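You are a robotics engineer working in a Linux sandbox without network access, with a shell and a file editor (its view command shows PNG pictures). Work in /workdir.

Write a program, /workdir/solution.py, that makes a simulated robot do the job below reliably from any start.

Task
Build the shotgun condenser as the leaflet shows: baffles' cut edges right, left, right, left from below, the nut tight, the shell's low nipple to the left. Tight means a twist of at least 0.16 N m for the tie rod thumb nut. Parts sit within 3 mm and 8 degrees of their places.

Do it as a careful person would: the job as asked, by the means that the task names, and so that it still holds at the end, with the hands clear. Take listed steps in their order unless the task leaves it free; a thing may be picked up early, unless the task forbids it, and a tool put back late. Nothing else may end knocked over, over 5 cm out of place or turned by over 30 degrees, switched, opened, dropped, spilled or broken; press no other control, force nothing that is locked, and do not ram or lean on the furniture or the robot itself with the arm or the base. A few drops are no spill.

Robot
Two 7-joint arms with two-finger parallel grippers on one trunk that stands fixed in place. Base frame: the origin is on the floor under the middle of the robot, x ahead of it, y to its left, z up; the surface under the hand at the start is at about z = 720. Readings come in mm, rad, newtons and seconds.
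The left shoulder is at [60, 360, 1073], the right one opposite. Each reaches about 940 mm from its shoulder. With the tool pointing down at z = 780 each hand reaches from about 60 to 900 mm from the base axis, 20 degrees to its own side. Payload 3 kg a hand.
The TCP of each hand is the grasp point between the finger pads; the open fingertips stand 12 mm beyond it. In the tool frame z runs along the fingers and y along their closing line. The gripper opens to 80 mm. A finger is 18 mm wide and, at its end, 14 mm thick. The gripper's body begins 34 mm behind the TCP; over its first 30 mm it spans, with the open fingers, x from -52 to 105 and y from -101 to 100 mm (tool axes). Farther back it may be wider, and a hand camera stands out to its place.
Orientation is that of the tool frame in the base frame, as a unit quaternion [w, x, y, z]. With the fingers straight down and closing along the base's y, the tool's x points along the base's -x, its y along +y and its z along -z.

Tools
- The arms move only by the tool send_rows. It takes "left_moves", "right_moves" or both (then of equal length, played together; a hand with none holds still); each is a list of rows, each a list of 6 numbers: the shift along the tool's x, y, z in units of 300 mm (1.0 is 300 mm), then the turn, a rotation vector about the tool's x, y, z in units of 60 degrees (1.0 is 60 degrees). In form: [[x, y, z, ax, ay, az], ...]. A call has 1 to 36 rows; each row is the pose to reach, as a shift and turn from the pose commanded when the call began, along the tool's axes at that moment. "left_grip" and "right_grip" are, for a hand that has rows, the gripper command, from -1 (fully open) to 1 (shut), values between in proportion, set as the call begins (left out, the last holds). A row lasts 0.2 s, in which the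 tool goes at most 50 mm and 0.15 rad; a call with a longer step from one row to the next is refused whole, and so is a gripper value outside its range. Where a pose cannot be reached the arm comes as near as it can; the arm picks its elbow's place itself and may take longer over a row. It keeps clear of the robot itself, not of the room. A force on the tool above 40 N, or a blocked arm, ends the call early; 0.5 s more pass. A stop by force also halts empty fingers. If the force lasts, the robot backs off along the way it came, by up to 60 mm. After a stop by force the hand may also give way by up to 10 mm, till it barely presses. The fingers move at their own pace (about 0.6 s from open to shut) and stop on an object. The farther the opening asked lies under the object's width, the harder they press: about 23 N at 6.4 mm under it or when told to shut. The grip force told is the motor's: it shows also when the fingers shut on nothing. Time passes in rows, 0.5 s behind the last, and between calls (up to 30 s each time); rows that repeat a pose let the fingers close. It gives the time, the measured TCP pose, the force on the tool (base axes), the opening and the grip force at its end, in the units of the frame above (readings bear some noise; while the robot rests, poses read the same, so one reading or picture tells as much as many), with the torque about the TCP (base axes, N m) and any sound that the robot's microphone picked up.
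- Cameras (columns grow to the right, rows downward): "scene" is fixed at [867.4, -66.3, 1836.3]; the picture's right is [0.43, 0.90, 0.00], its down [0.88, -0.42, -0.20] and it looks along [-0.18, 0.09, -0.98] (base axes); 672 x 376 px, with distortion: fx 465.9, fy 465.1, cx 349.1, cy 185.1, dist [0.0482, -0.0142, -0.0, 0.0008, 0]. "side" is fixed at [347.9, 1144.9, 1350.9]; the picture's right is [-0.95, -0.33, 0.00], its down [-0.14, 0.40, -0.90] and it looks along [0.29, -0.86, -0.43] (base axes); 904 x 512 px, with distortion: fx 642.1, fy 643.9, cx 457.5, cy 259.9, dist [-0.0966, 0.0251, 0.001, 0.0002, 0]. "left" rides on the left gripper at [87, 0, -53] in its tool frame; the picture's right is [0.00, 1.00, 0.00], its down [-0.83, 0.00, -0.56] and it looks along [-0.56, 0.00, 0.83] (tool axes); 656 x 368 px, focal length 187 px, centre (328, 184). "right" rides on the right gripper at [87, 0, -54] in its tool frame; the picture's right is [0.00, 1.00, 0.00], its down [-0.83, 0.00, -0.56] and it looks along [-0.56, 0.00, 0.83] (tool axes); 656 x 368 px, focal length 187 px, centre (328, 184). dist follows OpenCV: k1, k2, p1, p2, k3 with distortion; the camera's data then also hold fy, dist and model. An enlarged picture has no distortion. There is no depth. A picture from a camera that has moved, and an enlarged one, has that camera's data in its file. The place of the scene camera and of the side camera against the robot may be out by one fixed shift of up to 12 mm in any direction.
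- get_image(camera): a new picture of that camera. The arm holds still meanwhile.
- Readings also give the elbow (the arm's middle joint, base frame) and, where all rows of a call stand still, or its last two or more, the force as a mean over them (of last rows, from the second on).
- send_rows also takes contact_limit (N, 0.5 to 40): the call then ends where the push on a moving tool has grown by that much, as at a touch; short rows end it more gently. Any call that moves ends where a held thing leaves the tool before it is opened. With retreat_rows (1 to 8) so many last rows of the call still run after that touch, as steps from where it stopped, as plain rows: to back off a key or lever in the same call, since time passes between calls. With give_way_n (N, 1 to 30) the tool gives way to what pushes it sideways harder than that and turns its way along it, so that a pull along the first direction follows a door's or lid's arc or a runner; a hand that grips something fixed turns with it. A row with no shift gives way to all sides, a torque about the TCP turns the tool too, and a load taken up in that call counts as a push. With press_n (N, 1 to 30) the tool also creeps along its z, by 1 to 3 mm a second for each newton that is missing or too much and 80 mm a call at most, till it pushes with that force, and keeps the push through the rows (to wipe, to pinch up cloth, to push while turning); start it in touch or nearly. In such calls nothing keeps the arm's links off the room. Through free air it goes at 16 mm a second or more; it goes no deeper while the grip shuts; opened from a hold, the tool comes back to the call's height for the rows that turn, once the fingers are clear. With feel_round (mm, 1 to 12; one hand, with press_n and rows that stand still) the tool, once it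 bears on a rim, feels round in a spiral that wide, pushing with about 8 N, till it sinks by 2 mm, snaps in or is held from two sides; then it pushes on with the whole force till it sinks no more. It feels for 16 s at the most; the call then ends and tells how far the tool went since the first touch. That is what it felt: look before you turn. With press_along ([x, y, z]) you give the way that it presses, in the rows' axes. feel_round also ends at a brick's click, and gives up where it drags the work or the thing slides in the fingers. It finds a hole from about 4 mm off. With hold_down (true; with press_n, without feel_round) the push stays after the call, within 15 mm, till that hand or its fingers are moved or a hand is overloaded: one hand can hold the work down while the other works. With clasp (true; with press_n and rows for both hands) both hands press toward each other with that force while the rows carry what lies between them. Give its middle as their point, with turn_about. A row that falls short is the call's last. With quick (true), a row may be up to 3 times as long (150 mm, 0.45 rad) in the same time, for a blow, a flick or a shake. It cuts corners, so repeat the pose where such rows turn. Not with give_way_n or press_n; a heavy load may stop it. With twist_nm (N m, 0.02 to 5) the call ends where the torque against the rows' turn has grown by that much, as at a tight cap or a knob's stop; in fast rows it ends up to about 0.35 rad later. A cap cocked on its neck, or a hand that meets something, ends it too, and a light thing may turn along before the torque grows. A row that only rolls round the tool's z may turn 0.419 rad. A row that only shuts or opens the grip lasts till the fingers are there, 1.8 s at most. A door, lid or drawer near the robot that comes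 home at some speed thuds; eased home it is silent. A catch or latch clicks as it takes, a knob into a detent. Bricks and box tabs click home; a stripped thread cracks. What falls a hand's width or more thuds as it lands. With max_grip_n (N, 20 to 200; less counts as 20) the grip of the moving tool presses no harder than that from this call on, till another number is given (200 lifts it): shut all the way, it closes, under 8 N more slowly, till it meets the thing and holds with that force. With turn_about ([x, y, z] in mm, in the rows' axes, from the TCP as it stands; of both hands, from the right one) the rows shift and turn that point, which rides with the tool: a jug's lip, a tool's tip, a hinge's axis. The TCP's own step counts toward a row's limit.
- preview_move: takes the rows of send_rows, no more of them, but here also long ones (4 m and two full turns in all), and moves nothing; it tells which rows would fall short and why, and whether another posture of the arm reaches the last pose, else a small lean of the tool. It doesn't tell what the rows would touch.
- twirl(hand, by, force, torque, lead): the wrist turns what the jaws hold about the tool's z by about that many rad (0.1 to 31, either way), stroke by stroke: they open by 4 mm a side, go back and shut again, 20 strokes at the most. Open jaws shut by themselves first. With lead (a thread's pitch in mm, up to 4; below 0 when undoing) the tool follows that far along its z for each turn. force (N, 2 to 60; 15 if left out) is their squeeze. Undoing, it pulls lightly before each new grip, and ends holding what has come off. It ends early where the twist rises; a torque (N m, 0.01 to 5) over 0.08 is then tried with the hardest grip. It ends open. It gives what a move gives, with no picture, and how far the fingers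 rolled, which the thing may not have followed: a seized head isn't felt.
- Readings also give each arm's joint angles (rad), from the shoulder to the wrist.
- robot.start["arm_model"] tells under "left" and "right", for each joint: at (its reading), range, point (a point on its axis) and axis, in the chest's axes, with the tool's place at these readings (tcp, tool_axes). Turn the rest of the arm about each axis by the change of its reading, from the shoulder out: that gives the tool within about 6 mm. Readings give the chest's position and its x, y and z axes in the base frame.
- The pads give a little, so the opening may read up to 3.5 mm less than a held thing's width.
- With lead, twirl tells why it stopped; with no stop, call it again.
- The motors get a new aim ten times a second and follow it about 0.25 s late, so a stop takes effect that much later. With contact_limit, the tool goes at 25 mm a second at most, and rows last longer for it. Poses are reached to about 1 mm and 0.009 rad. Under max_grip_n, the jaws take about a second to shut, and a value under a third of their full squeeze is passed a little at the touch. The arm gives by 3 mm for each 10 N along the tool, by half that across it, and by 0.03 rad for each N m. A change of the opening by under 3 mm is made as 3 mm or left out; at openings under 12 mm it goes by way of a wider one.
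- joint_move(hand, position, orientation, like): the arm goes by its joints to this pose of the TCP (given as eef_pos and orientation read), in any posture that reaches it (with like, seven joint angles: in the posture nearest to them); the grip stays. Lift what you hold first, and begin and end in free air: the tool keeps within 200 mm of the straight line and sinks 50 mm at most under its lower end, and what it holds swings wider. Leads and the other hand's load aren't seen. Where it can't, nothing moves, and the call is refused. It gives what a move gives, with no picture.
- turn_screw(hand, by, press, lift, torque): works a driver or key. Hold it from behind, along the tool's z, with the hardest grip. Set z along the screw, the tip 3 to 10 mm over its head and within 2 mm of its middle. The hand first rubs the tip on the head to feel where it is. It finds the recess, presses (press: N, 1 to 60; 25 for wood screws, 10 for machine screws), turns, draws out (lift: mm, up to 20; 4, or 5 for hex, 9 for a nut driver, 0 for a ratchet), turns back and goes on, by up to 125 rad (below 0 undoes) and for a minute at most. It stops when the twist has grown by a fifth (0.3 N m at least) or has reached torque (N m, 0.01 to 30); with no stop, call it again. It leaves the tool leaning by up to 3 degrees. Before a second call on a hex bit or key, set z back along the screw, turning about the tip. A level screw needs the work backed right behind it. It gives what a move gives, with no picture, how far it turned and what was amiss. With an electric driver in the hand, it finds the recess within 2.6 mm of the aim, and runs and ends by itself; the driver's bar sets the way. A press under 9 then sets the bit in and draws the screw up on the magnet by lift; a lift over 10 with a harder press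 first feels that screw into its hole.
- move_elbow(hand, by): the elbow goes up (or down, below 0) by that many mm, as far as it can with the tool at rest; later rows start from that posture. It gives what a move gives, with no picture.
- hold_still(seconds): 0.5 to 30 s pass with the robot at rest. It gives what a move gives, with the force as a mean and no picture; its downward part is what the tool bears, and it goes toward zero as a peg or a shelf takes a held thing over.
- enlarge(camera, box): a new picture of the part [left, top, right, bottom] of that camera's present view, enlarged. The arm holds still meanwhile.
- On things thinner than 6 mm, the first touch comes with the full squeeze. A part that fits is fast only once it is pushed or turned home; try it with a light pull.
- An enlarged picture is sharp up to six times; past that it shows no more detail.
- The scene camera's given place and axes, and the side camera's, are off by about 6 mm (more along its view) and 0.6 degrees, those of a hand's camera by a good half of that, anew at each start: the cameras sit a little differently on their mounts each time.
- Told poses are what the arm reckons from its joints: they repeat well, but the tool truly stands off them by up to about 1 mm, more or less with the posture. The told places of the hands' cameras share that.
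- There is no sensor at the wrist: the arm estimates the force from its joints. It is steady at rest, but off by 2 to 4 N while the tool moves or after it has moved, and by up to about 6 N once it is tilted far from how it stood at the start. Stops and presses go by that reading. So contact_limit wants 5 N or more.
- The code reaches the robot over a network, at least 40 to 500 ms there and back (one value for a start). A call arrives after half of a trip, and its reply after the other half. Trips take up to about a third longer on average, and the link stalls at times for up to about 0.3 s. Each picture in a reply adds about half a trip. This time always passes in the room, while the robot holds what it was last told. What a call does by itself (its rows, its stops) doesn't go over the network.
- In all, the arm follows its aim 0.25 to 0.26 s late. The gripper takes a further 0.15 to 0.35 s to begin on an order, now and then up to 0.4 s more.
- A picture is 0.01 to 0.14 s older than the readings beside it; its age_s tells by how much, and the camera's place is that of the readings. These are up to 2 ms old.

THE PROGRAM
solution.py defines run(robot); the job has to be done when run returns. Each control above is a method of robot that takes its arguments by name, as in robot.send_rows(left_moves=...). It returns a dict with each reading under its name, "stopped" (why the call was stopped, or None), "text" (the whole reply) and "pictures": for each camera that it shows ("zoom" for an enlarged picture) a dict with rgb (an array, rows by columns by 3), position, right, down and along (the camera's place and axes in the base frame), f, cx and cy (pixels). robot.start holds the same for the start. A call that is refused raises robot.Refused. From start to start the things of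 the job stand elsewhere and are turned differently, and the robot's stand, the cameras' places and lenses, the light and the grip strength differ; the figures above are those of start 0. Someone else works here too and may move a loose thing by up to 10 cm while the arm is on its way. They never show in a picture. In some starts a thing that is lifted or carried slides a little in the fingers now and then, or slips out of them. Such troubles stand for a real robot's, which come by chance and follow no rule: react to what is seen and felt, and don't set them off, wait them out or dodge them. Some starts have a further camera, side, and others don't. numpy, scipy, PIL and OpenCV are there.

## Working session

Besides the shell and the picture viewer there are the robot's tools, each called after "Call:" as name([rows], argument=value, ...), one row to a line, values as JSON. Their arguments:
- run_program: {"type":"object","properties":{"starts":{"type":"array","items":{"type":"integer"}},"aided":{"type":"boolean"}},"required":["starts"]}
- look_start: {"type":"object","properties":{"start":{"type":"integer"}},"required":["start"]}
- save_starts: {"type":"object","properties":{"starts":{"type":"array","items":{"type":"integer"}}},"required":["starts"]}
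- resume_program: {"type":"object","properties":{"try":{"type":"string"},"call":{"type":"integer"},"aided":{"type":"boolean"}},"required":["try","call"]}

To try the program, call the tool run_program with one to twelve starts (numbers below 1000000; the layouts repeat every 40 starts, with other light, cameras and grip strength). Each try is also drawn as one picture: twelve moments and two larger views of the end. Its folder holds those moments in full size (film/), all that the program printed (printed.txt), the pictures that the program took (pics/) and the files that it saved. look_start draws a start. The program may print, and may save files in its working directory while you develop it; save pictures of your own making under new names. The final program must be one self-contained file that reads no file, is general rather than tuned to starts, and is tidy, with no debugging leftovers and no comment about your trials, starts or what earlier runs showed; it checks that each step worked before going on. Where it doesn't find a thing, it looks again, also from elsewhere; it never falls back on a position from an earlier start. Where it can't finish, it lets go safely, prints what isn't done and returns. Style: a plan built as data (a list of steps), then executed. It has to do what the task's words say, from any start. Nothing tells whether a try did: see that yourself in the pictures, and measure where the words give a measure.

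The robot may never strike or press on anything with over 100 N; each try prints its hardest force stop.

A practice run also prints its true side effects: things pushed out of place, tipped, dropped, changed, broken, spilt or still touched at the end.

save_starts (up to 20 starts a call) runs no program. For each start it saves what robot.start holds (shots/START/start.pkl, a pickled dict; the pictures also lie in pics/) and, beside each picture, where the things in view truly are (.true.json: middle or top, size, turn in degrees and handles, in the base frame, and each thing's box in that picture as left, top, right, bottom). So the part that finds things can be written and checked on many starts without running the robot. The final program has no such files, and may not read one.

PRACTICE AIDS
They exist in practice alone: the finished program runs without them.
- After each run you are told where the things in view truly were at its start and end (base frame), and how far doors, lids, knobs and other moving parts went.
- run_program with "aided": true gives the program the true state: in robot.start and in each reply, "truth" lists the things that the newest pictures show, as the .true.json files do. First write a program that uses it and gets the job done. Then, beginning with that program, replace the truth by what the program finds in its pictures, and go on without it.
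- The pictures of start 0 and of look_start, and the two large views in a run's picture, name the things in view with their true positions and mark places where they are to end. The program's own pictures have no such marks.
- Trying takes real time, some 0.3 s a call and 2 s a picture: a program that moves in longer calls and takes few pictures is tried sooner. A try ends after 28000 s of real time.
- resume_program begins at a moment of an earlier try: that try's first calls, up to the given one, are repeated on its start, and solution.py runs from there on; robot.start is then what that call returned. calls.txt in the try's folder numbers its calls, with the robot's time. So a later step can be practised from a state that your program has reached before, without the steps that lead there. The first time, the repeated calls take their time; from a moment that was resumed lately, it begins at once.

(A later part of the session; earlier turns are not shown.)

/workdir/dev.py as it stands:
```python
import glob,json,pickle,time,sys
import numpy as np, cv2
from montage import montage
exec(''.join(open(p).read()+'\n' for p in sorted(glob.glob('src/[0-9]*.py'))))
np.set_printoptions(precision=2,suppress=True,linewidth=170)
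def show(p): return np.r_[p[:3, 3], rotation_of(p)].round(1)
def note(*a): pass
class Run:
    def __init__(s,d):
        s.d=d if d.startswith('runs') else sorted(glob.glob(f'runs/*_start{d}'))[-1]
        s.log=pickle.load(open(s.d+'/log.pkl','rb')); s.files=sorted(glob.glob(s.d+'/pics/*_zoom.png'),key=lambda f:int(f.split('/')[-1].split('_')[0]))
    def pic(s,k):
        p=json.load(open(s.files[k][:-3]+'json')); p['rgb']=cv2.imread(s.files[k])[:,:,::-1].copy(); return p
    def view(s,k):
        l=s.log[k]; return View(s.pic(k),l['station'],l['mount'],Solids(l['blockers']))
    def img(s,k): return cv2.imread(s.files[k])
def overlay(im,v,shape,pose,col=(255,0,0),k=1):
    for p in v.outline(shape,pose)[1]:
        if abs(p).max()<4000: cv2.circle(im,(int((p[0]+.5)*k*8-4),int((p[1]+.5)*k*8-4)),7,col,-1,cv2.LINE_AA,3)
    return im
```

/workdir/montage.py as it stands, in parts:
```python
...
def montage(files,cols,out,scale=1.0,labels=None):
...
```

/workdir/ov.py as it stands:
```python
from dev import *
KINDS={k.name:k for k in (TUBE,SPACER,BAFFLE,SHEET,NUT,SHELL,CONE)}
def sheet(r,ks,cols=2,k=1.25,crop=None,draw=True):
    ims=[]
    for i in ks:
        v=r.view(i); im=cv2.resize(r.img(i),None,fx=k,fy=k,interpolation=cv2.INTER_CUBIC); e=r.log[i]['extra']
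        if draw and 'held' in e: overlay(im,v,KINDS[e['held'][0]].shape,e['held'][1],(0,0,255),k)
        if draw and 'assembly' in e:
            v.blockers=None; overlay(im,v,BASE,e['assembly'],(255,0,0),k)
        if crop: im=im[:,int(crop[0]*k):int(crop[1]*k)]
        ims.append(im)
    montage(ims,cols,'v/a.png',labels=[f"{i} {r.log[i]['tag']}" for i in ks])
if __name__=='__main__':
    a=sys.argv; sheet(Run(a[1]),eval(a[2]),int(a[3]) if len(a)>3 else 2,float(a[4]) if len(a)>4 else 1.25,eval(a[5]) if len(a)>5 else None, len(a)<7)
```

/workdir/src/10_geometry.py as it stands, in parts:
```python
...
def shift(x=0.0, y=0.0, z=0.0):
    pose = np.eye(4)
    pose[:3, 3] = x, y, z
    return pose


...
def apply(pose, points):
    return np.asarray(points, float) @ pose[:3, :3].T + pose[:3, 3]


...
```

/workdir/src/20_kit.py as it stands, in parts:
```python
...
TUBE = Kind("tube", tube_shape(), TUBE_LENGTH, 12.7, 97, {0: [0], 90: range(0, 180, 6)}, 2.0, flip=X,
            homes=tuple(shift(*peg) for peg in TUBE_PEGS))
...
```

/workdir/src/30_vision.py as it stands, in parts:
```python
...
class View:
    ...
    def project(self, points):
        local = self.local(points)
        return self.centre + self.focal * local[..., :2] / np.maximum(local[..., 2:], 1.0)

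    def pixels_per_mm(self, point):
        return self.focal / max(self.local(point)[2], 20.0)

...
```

```bash
cd /workdir && cut -c1-200 runs/010_start2/notes.txt | sed -n 1,140p
```

```text
   0.0 c0 p-1 STEP look over the right side
   4.0 c3 p0 base 0.7 [587.5 10.0 732.0 0.0 0.0 0.0]
  19.1 c11 p4 calibrated right [584.7 5.2 732.4 -0.0 0.0 0.0] [-1.4 -5.5 3.9 -0.3 0.0 -0.1] 0.82
  22.6 c13 p5 confirm tube sheet 0.97 [-60.0 -190.0 12.0 0.0 0.0 0.0] -> [-59.3 -189.8 11.9 -0.0 0.0 0.1]
  24.4 c16 p7 leads shell [0] [(0.83, [66, -220, 52]), (0.8, [64, -220, 52]), (0.48, [-133, -277, 52]), (0.48, [-133, -277, 52]), (0.48, [-133, -277, 52]), (0.45, [72, -218, 52]), (0.43, [-140, -265, 
  24.4 c17 p8 confirm shell 0.77 [66.3 -219.6 -0.0 -0.0 0.0 0.0] -> [65.3 -219.8 -0.1 -0.0 0.0 0.0]
  28.7 c20 p10 leads cone [0] [(0.98, [-129, -269, 34]), (0.98, [-129, -269, 34])]
  28.7 c21 p11 confirm cone 0.97 [-129.4 -269.1 0.0 0.0 -0.0 0.0] -> [-129.3 -268.8 0.0 0.0 -0.0 -0.0]
  33.6 c28 p17 leads thumb nut [0] [(0.92, [-129, -346, 7]), (0.91, [-129, -346, 8]), (0.48, [-129, -348, 8])]
  33.6 c29 p18 confirm thumb nut 0.84 [-129.0 -345.7 -1.1 0.4 -1.1 -0.0] -> [-128.9 -345.4 0.1 0.4 -1.1 -0.0]
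  33.6 c29 p18 STEP look over the left side
  57.6 c38 p22 calibrated left [585.2 5.2 731.0 0.0 0.1 -0.2] [0.6 2.4 -0.1 -0.1 -0.1 -0.2] 0.84
  60.8 c40 p23 confirm tube 0.8 [80.0 180.0 0.0 0.0 0.0 0.0] -> [80.2 180.4 -0.0 0.0 -0.0 0.0]
  60.8 c41 p24 confirm tube 0.76 [80.0 240.0 0.0 0.0 0.0 0.0] -> [80.2 240.5 -0.0 0.0 -0.0 0.0]
  60.8 c42 p25 confirm tube 0.83 [80.0 300.0 0.0 0.0 0.0 0.0] -> [79.8 300.6 -0.0 -0.0 -0.0 0.0]
  60.8 c43 p26 confirm tube 0.79 [80.0 360.0 0.0 0.0 0.0 0.0] -> [79.8 360.8 -0.1 0.0 -0.0 0.0]
  65.0 c45 p27 confirm baffle 0.98 [0.0 135.0 12.0 0.0 0.0 0.0] -> [0.0 135.2 12.0 -0.0 -0.0 0.1]
  65.0 c46 p28 confirm baffle 0.98 [0.0 215.0 12.0 0.0 0.0 180.0] -> [-0.1 215.4 12.0 0.0 0.0 -179.9]
  65.0 c47 p29 confirm baffle 0.94 [0.0 295.0 12.0 0.0 0.0 -0.0] -> [-0.3 295.3 12.1 0.0 -0.0 0.1]
  65.0 c48 p30 confirm baffle 0.94 [0.0 375.0 12.0 0.0 0.0 180.0] -> [-0.4 375.5 12.1 0.0 0.0 -179.9]
  69.1 c53 p34 leads spacer [0] [(0.96, [-104, 251, 7]), (0.95, [-91, 197, 7]), (0.95, [-91, 197, 7]), (0.91, [-10, 177, 7]), (0.9, [-114, 409, 7]), (0.71, [97, 412, 7]), (0.66, [11, 284, 8]), (0.65, 
  69.1 c54 p35 confirm spacer 0.88 [-104.1 251.0 -0.0 0.0 0.0 -0.0] -> [-104.1 251.5 -0.0 0.0 -0.0 -0.0]
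  69.1 c55 p36 confirm spacer 0.95 [-91.3 196.9 -0.0 -0.0 -0.0 0.0] -> [-93.1 197.2 -2.8 0.7 8.9 0.2]
  69.1 c56 p37 confirm spacer 0.91 [-10.0 177.3 -0.0 0.0 -0.0 -0.0] -> [-10.0 177.2 -0.0 -0.0 -0.0 -0.0]
  69.1 c57 p38 confirm spacer 0.83 [-113.5 409.0 -0.0 0.0 -0.0 0.0] -> [-112.8 408.6 -1.1 -3.8 -2.1 0.0]
  69.1 c58 p39 confirm spacer 0.73 [97.4 411.8 -0.0 0.0 0.0 0.0] -> [97.5 411.9 -0.0 0.0 0.0 -0.0]
  69.1 c58 p39 STEP tube 1
  69.1 c58 p39 choose 2.53 left [79.8 360.8 -0.1 0.0 -0.0 0.0] pick [0.00 0.00 0.00] hold [0.0 0.0 101.0 0.0 180.0 0.0] drop [30.00 -0.00 0.00] 33.5 True 24.7
  80.9 c60 p40 confirm tube 0.72 [79.8 360.8 -0.1 0.0 -0.0 0.0] -> [78.4 360.3 -0.0 0.0 -0.0 0.0]
  85.9 c62 p40 gap 11.9
  90.2 c64 p41 held 0.91 [-8.0 -0.1 4.9 0.4 2.2 -0.2] gap 11.9
  90.2 c64 p41 assembly 0.73 [0.01 -0.12 0.40] [-0.02 -0.06 -0.13]
  96.1 c66 p42 held 0.9 [0.9 0.2 -0.6 -0.2 -0.3 0.2] gap 11.9
  96.1 c66 p42 assembly 0.68 [-0.01 -0.13 -0.09] [-0.01 -0.02 0.02]
  96.1 c66 p42 miss [-0.51 -0.66 -109.70] [0.23 0.30 0.17]
  99.0 c68 p43 held 0.82 [0.8 0.4 -0.8 -0.0 0.0 0.0] gap 11.9
  99.0 c68 p43 assembly 0.66 [0.15 -0.09 -0.03] [0.02 -0.04 -0.00]
  99.0 c68 p43 miss [-0.01 -0.98 -0.74] [-0.01 -0.03 -0.02]
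 101.3 c70 p44 held 0.85 [1.1 -0.6 -1.0 0.0 -0.2 -0.0] gap 11.9
 101.3 c70 p44 assembly 0.63 [0.07 0.04 -0.21] [0.02 -0.03 -0.01]
 105.7 c72 p45 held 0.9 [1.3 0.8 -0.1 -0.0 -0.9 0.0] gap 11.9
 105.7 c72 p45 assembly 0.62 [0.10 0.01 -0.21] [-0.03 -0.01 -0.00]
 105.7 c72 p45 miss [-0.78 0.35 -109.41] [0.91 0.02 0.02]
 108.7 c74 p46 held 0.82 [0.5 -0.5 -0.6 -0.1 -0.4 0.0] gap 11.9
 108.7 c74 p46 assembly 0.57 [0.02 -0.27 -0.01] [0.01 -0.04 0.08]
 108.7 c74 p46 miss [0.31 0.02 -0.37] [0.44 0.05 0.11]
 112.8 c75 p46 lowered -2.5 [-0.5, -1.5, 0.5]
 112.8 c76 p47 held 0.83 [0.3 -0.0 -1.0 -0.1 0.0 0.0] gap 11.9
 112.8 c76 p47 assembly 0.57 [0.11 -0.04 -0.02] [0.01 -0.05 0.08]
 112.8 c76 p47 before release [0.10 0.17 -1.48] 0.11
 117.3 c79 p48 assembly 0.62 [0.01 -0.15 0.04] [-0.01 -0.04 0.03]
 117.3 c79 p48 seat 0.83 0.82 [-0.1 0.0 -1.1 -0.0 0.6 0.0]
 117.3 c79 p48 STEP tube 2
 117.3 c79 p48 choose 1.07 left [80.2 180.4 -0.0 0.0 -0.0 0.0] pick [-15.00 0.00 0.00] hold [0.0 0.0 101.0 23.5 178.5 0.0] drop [-60.00 -0.00 0.00] 33.5 True 24.7
 123.0 c81 p49 confirm tube 0.79 [80.2 180.4 -0.0 0.0 -0.0 0.0] -> [78.7 180.5 -2.4 0.5 1.6 0.0]
 123.0 c81 p49 choose 1.51 left [78.7 180.5 -2.4 0.5 1.6 0.0] pick [-15.00 -1.64 0.05] hold [0.0 0.0 101.0 23.5 178.5 0.0] drop [-60.00 -0.00 0.00] 33.5 True 24.7
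 128.8 c83 p49 gap 11.8
 133.1 c85 p50 held 0.9 [-0.2 0.6 -0.1 0.3 -1.1 0.0] gap 11.8
 133.1 c85 p50 assembly 0.67 [0.20 0.15 0.24] [-0.00 -0.04 0.07]
 133.1 c85 p50 miss [-0.96 2.08 -108.92] [1.15 0.25 0.08]
 136.0 c87 p51 held 0.75 [-0.3 -0.4 0.1 -0.0 0.2 -0.0] gap 11.8
 136.0 c87 p51 assembly 0.67 [0.22 0.02 -0.35] [0.03 0.00 -0.02]
 136.0 c87 p51 miss [0.30 -0.10 -0.46] [-0.19 -0.03 -0.11]
 140.1 c88 p51 lowered -2.5 [0.0, -1.2, 1.6]
 140.1 c89 p52 held 0.73 [-0.6 -0.4 -1.0 -0.1 -1.2 -0.0] gap 11.8
 140.1 c89 p52 assembly 0.68 [0.32 -0.36 -0.28] [-0.01 -0.01 0.05]
 140.1 c89 p52 before release [1.16 -2.12 -1.51] 1.2
 144.4 c92 p53 assembly 0.36 [0.35 -0.40 -0.49] [-0.06 -0.06 0.09]
 144.4 c92 p53 seat 0.89 0.79 [0.0 -0.0 0.4 -0.1 -0.3 0.0]
 144.4 c92 p53 STEP tube 3
 144.4 c92 p53 choose 2.79 left [80.2 240.5 -0.0 0.0 -0.0 0.0] pick [-15.00 0.00 0.00] hold [0.0 0.0 101.0 23.5 178.5 0.0] drop [30.00 -0.00 0.00] 33.5 True 24.7
 148.5 c94 p54 confirm tube 0.82 [80.2 240.5 -0.0 0.0 -0.0 0.0] -> [78.5 240.6 -2.7 0.5 1.6 0.0]
 148.5 c94 p54 choose 3.23 left [78.5 240.6 -2.7 0.5 1.6 0.0] pick [-15.00 -1.69 0.04] hold [0.0 0.0 101.0 23.5 178.5 0.0] drop [30.00 -0.00 0.00] 33.5 True 24.7
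 153.8 c96 p54 gap 11.8
 159.1 c98 p55 held 0.77 [-1.2 0.3 -0.8 0.2 -0.6 -0.0] gap 11.8
 159.1 c98 p55 assembly 0.75 [0.09 -0.10 0.40] [-0.03 -0.06 0.00]
 159.1 c98 p55 miss [-1.84 -1.23 -109.42] [-0.20 0.54 -0.00]
 161.9 c100 p56 held 0.78 [-0.3 -0.3 -0.3 -0.2 -0.4 -0.0] gap 11.8
 161.9 c100 p56 assembly 0.68 [0.11 0.03 -0.07] [-0.06 0.02 -0.08]
 161.9 c100 p56 miss [-0.93 -0.53 -0.81] [-0.46 0.35 -0.13]
 164.3 c102 p57 held 0.77 [0.1 0.7 0.2 0.3 -0.1 0.1] gap 11.8
 164.3 c102 p57 assembly 0.68 [-0.08 0.26 -0.02] [-0.06 0.01 -0.05]
 164.3 c102 p57 miss [-0.09 0.04 0.24] [0.21 0.22 0.13]
 168.3 c103 p57 lowered -2.5 [-0.9, 0.1, 2.2]
 168.3 c104 p58 held 0.84 [0.3 -0.7 -1.4 -0.2 0.4 -0.1] gap 11.8
 168.3 c104 p58 assembly 0.59 [0.03 0.11 0.08] [-0.06 0.02 -0.05]
 168.3 c104 p58 before release [-0.78 -0.61 -1.24] 0.43
 172.6 c107 p59 assembly 0.64 [-0.09 0.09 -0.30] [-0.07 0.06 -0.03]
 172.6 c107 p59 seat 0.7 0.76 [-0.1 -0.1 -0.5 -0.0 -0.2 0.0]
 172.6 c107 p59 STEP tube 4
 172.6 c107 p59 choose 5.16 left [79.8 300.6 -0.0 -0.0 -0.0 0.0] pick [0.00 0.00 -0.00] hold [-3.0 0.0 101.0 0.0 180.0 0.0] drop [-45.00 -0.00 0.00] 33.5 True 24.7
 177.7 c109 p60 confirm tube 0.83 [79.8 300.6 -0.0 -0.0 -0.0 0.0] -> [78.2 300.3 -2.6 0.0 1.7 -0.0]
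 177.7 c109 p60 choose 5.61 left [78.2 300.3 -2.6 0.0 1.7 -0.0] pick [-0.00 -1.69 0.04] hold [-3.0 0.0 101.0 0.0 180.0 0.0] drop [-45.00 -0.00 0.00] 33.5 True 24.7
 183.5 c111 p60 gap 12.0
 187.8 c113 p61 held 0.89 [-4.0 0.3 1.4 0.0 0.4 -0.2] gap 12.0
 187.8 c113 p61 assembly 0.76 [0.05 0.17 0.21] [0.01 -0.04 -0.00]
 189.8 c115 p62 held 0.86 [0.3 -0.1 -0.2 0.1 -0.3 -0.0] gap 12.0
 189.8 c115 p62 assembly 0.74 [0.06 0.14 0.11] [0.01 -0.03 0.05]
 189.8 c115 p62 miss [-0.01 0.45 -109.09] [0.28 0.14 0.05]
 192.8 c117 p63 held 0.87 [0.7 0.3 -0.3 0.1 0.2 -0.0] gap 12.0
 192.8 c117 p63 assembly 0.71 [0.14 0.20 -0.24] [0.05 -0.01 0.17]
 192.8 c117 p63 miss [0.65 -0.73 -0.60] [-0.01 -0.14 0.11]
 195.1 c119 p64 held 0.84 [1.2 0.2 -1.6 0.1 -0.6 -0.0] gap 12.0
 195.1 c119 p64 assembly 0.7 [0.41 -0.01 -0.20] [0.05 -0.01 0.19]
 197.7 c121 p65 held 0.84 [1.0 -0.7 0.2 -0.2 -0.3 -0.0] gap 12.0
 197.7 c121 p65 assembly 0.77 [-0.06 0.15 0.14] [0.02 -0.05 0.01]
 197.7 c121 p65 miss [0.51 0.17 -108.65] [0.13 0.31 -0.00]
 200.6 c123 p66 held 0.82 [-0.3 -0.1 -0.6 -0.1 -0.3 -0.0] gap 12.0
 200.6 c123 p66 assembly 0.68 [0.26 -0.27 -0.18] [0.05 -0.02 0.16]
 200.6 c123 p66 miss [-0.47 0.09 -0.91] [0.17 0.35 0.12]
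 204.7 c124 p66 lowered -2.5 [0.6, -0.8, 2.7]
 204.7 c125 p67 held 0.83 [0.0 0.0 -1.0 -0.1 0.2 -0.0] gap 12.0
 204.7 c125 p67 assembly 0.58 [0.08 -0.11 -0.31] [0.04 -0.00 0.18]
 204.7 c125 p67 before release [0.08 0.25 -1.37] 0.22
 208.9 c128 p68 assembly 0.64 [0.38 -0.24 -0.51] [-0.04 -0.11 0.15]
 208.9 c128 p68 seat 0.71 0.78 [0.0 0.1 0.0 -0.0 -0.1 -0.0]
 208.9 c128 p68 STEP spacer 1
 208.9 c128 p68 choose -6.8 left [-10.0 177.2 -0.0 -0.0 -0.0 -0.0] pick [-90.00 0.00 0.00] hold [0.0 0.0 17.0 127.3 127.3 0.0] drop [0.00 -0.00 0.00] 140.0 True 27.2
 215.1 c130 p69 confirm spacer 0.79 [-10.0 177.2 -0.0 -0.0 -0.0 -0.0] -> [-10.3 172.1 -5.5 -0.4 -0.1 0.0]
 215.1 c130 p69 choose 13.22 left [-10.3 172.1 -5.5 -0.4 -0.1 0.0] pick [-75.00 0.44 -0.00] hold [0.0 0.0 19.5 109.6 142.8 0.0] drop [0.00 -0.00 0.00] 140.0 True 27.2
 225.1 c132 p70 confirm spacer 0.85 [-10.3 172.1 -5.5 -0.4 -0.1 0.0] -> [-9.3 172.7 -5.2 -0.3 0.1 0.0]
 230.0 c134 p70 gap 14.6
 235.1 c136 p71 held 0.63 [-5.9 -0.1 2.0 -0.2 -2.9 0.1] gap 14.6
 235.1 c136 p71 assembly 0.66 [0.07 -0.25 0.11] [0.00 0.06 0.03]
 237.1 c138 p72 held 0.66 [0.2 0.4 -0.6 -0.1 -0.1 -0.1] gap 14.6
 237.1 c138 p72 assembly 0.68 [0.10 0.06 0.36] [0.02 0.05 0.00]
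 237.1 c138 p72 miss [0.20 -0.36 -6.30] [-0.09 0.17 -0.08]
 240.6 c139 p72 lowered -0.0 [-1.3, -1.2, 0.8]
 240.6 c140 p73 held 0.61 [0.5 -0.2 -0.2 -0.0 0.6 -0.0] gap 14.6
 240.6 c140 p73 assembly 0.59 [0.09 -0.19 0.02] [0.01 0.07 0.02]
 240.6 c140 p73 before release [-0.71 0.06 0.54] 0.56
 244.7 c143 p74 assembly 0.59 [0.27 0.18 -0.37] [0.00 -0.21 -0.01]
 244.7 c143 p74 seat 0.15 0.03 [-0.1 0.1 77.6 -0.0 -0.4 0.0]
 244.7 c143 p74 STEP baffle 1, cut edge right
 244.7 c143 p74 choose 4.05 left [-0.1 215.4 12.0 0.0 0.0 -179.9] pick [-74.92 0.00 0.00] hold [0.0 0.0 5.0 142.8 -109.6 0.0] drop [-75.00 -0.00 0.00] 125.0 True 61.6
 250.1 c145 p75 confirm baffle 0.81 [-0.1 215.4 12.0 0.0 0.0 -179.9] -> [-0.5 214.9 12.4 0.0 -0.0 -180.0]
 255.6 c147 p75 gap 48.6
 260.0 c149 p76 held 0.64 [0.4 0.9 -0.6 -0.5 -0.1 -0.1] gap 48.6
 260.0 c149 p76 assembly 0.62 [0.05 -0.20 -0.05] [0.02 -0.02 -0.07]
 260.0 c149 p76 miss [-0.78 -0.85 -13.62] [0.04 0.45 -0.13]
```

```bash
cd /workdir && cat > t5.py <<'E'
from ov import *
r=Run('2')
ims=[]
for k,P in ((49,shift(80,180,0)),(54,shift(80,240,0))):
    v=r.view(k); K=2.5
    im=cv2.resize(r.img(k),None,fx=K,fy=K,interpolation=cv2.INTER_CUBIC); raw=im.copy()
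    overlay(im,v,TUBE.shape,P,(255,0,0),K)
    print(v.focal/187)
    ims+= [raw[:,int(260*K):int(400*K)], im[:,int(260*K):int(400*K)]]
montage(ims,4,'v/a.png')
E
python3 t5.py
```

```text
4.302673796791444
4.302673796791444
```

View /workdir/v/a.png

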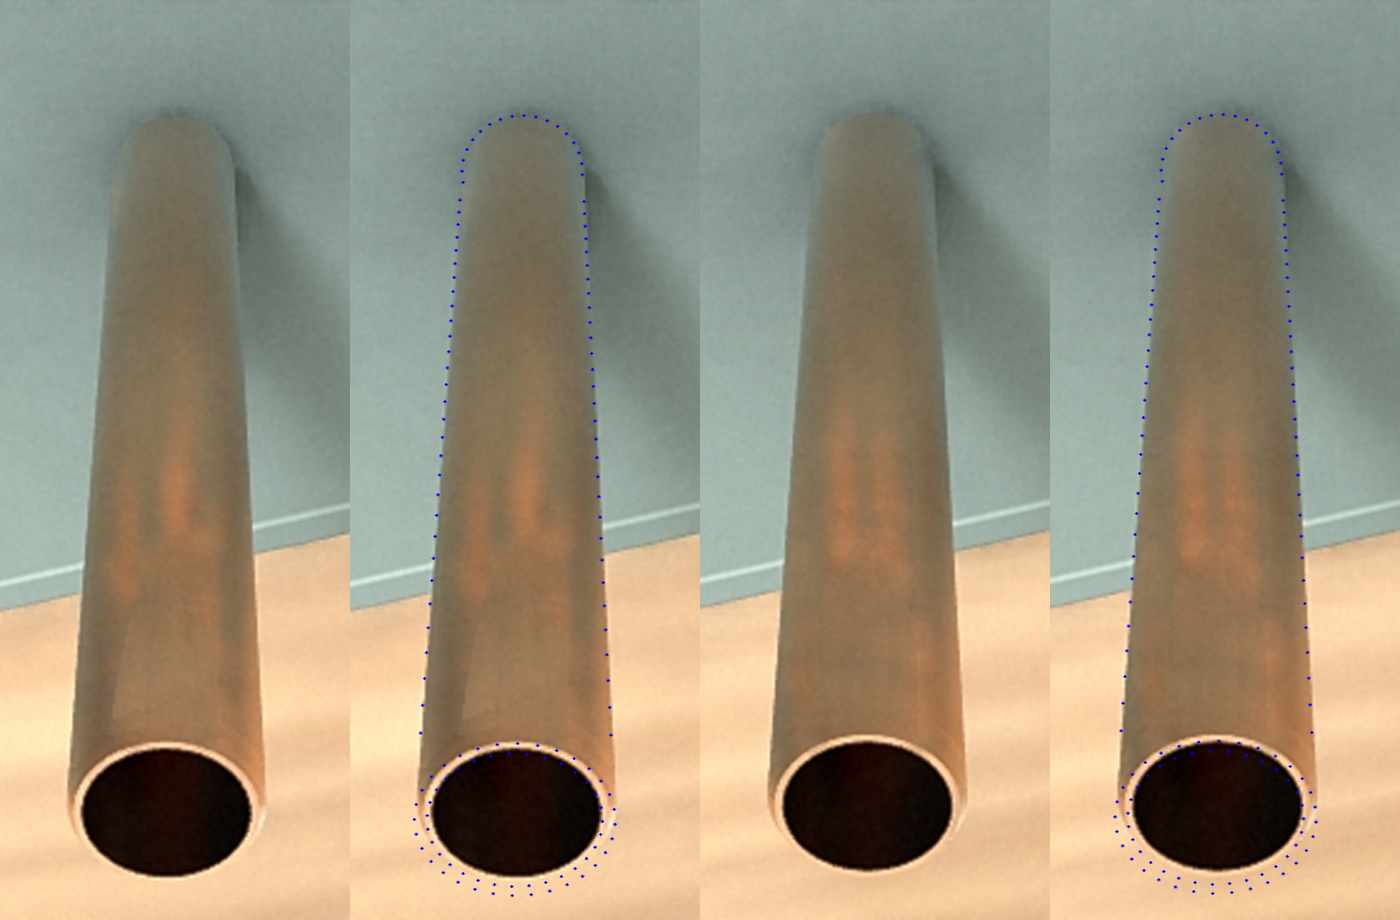

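```bash
cd /workdir && cat > t5.py <<'E'
from ov import *
r=Run('2')
ims=[]
def crop(k,P,pt,half=12,K=None):
    v=r.view(k); c=v.project(apply(P,pt)); h=int(half*v.pixels_per_mm(apply(P,pt)))
    im=cv2.getRectSubPix(r.img(k),(2*h,2*h),tuple(c.tolist())); return cv2.resize(im,(440,440),interpolation=cv2.INTER_CUBIC)
for k in (50,55,61):
    P=r.log[k]['extra']['held'][1]; ims.append(crop(k,P,(0,0,0)))
P=r.log[50]['extra']['held'][1]; ims.append(crop(50,P,(0,0,103)))
ims.append(crop(49,shift(80,180,0),(0,0,103)))
ims.append(crop(71,shift(11,-11,36),(0,0,103)))
montage(ims,3,'v/a.png')
E
python3 t5.py
```

```text
(no output)
```

View /workdir/v/a.png

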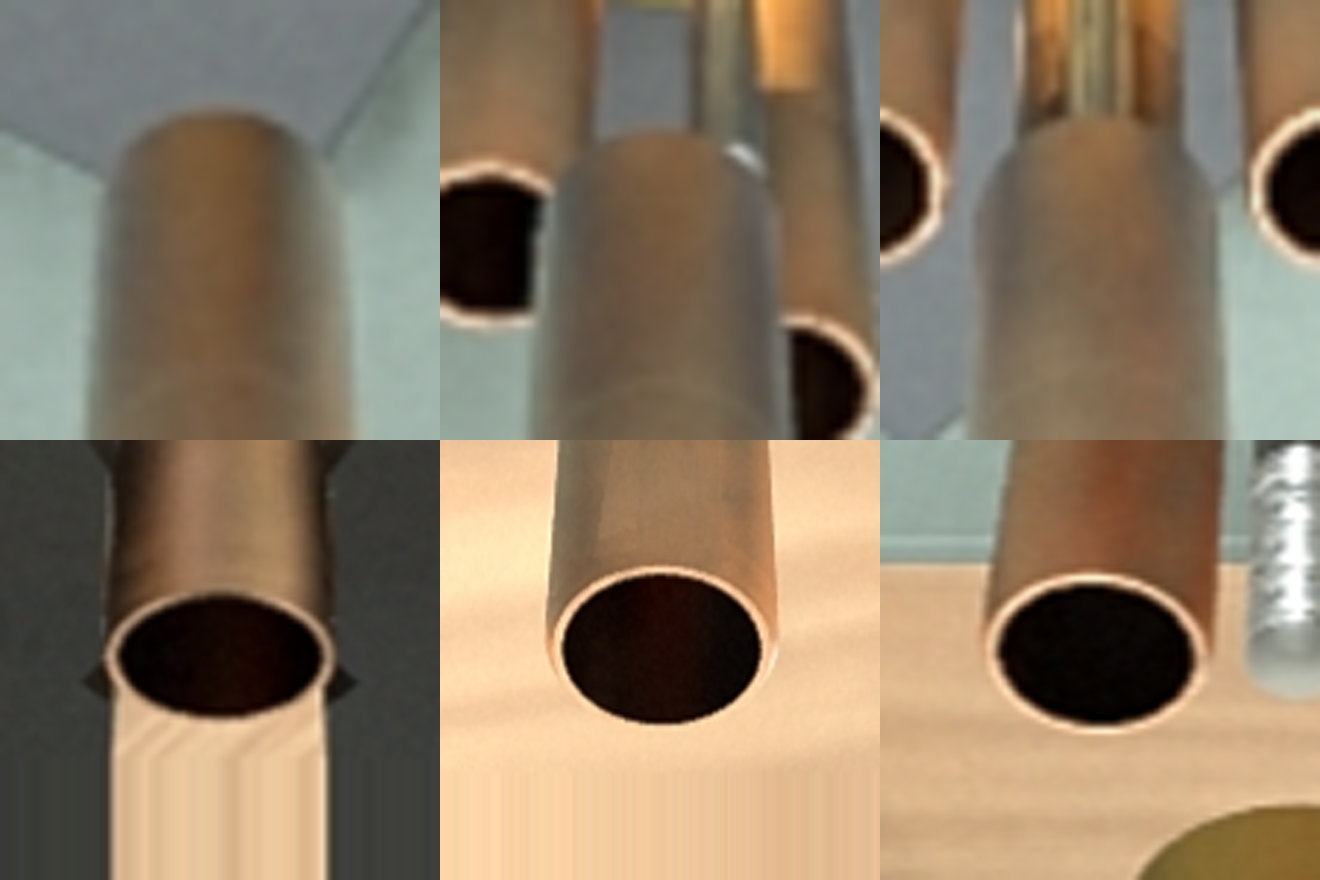

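```bash
cd /workdir && cat > t5.py <<'E'
from ov import *
r=Run('2')
ims=[]
def crop(k,P,pt,half=12,K=None):
    v=r.view(k); c=v.project(apply(P,pt)); h=int(half*v.pixels_per_mm(apply(P,pt)))
    im=cv2.getRectSubPix(r.img(k),(2*h,2*h),tuple(c.tolist())); return cv2.resize(im,(440,440),interpolation=cv2.INTER_CUBIC)
for k in (71,73):
    P=r.log[k]['extra']['held'][1]; ims.append(crop(k,P,(0,0,7),16))
ims.append(crop(69,shift(-10,177.2,0),(0,0,7),14))
for k in (76,77,78):
    P=r.log[k]['extra']['held'][1]; ims.append(crop(k,P,(0,0,0),34))
montage(ims,3,'v/a.png')
E
python3 t5.py; cut -c1-200 runs/010_start2/notes.txt | sed -n 141,175p
```

```text
 262.4 c151 p77 held 0.64 [0.9 -0.2 -0.7 0.0 0.2 -0.2] gap 48.6
 262.4 c151 p77 assembly 0.63 [0.18 0.03 -0.33] [-0.04 -0.02 -0.12]
 262.4 c151 p77 miss [0.50 -0.60 -0.96] [-0.28 -0.08 -0.28]
 266.5 c152 p77 lowered -0.0 [-0.6, -2.1, 0.1]
 266.5 c153 p78 held 0.56 [-0.1 -0.2 0.1 -0.1 -0.1 0.2] gap 48.6
 266.5 c153 p78 assembly 0.62 [0.07 0.05 -0.26] [0.01 -0.00 -0.10]
 266.5 c153 p78 before release [-0.00 -0.17 -0.21] 0.22
 272.0 c156 p79 assembly 0.62 [0.05 -0.10 -0.35] [-0.11 -0.04 -0.17]
 272.0 c156 p79 seat 0.21 0.06 [0.1 -0.1 -3.2 0.1 0.3 -1.2]
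 272.0 c156 p79 STEP spacer 2
 272.0 c156 p79 choose 5.41 left [-104.1 251.5 -0.0 0.0 -0.0 -0.0] pick [-15.00 0.00 0.00] hold [0.0 0.0 17.0 23.5 178.5 0.0] drop [0.00 -0.00 0.00] 140.0 True 27.2
 278.6 c158 p80 confirm spacer 0.94 [-104.1 251.5 -0.0 0.0 -0.0 -0.0] -> [-100.5 249.5 -5.5 -0.1 -0.4 -0.0]
 278.6 c158 p80 choose 25.95 left [-100.5 249.5 -5.5 -0.1 -0.4 -0.0] pick [-15.00 0.42 0.05] hold [0.0 0.0 19.5 23.5 178.5 0.0] drop [0.00 -0.00 0.00] 140.0 True 27.2
 288.6 c160 p80 gap 14.5
 292.5 c162 p81 held 0.66 [-4.7 0.3 0.6 -0.1 -2.1 -0.3] gap 14.5
 292.5 c162 p81 assembly 0.59 [-0.04 -0.01 0.04] [0.01 0.06 0.02]
 294.5 c164 p82 held 0.65 [-0.0 -0.1 -0.3 0.0 -0.1 0.0] gap 14.4
 294.5 c164 p82 assembly 0.58 [-0.03 0.06 0.20] [0.01 0.06 -0.05]
 294.5 c164 p82 miss [-0.10 0.22 -6.12] [0.04 0.18 -0.04]
 298.3 c165 p82 STOP send_rows stopped in row 9 (left hand): the force on the tool changed by as much
 298.3 c165 p82 lowered 4.25 [-0.9, 0.7, 0.3]
 298.3 c165 p82 MISHAP the part met something on its way down
 302.5 c169 p83 held 0.7 [-0.4 0.4 0.2 0.0 9.6 -0.1] gap 14.6
 302.5 c169 p83 assembly 0.6 [0.11 -0.14 0.28] [0.01 0.07 -0.02]
 304.6 c171 p84 held 0.64 [0.6 -0.5 -0.0 0.0 0.5 -0.1] gap 14.6
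 304.6 c171 p84 assembly 0.58 [0.07 0.04 0.21] [0.00 0.05 0.00]
 304.6 c171 p84 miss [0.86 0.58 -5.70] [0.06 -0.44 -0.10]
 306.8 c173 p85 held 0.64 [-0.3 0.7 -0.1 0.0 -0.4 -0.0] gap 14.6
 306.8 c173 p85 assembly 0.54 [0.18 -0.04 -0.02] [0.02 0.07 0.01]
 306.8 c173 p85 miss [-0.26 -0.77 -0.39] [0.04 0.38 -0.03]
 308.9 c175 p86 held 0.66 [0.3 0.3 -0.2 -0.0 0.3 0.0] gap 14.6
 308.9 c175 p86 assembly 0.56 [0.11 0.15 -0.04] [0.01 0.06 0.03]
 308.9 c175 p86 miss [0.38 -0.09 -0.17] [-0.02 -0.32 0.04]
 312.3 c176 p86 STOP send_rows stopped in row 8 (left hand): the force on the tool changed by as much
 312.3 c176 p86 lowered 4.93 [-0.3, 0.2, 0.8]
```

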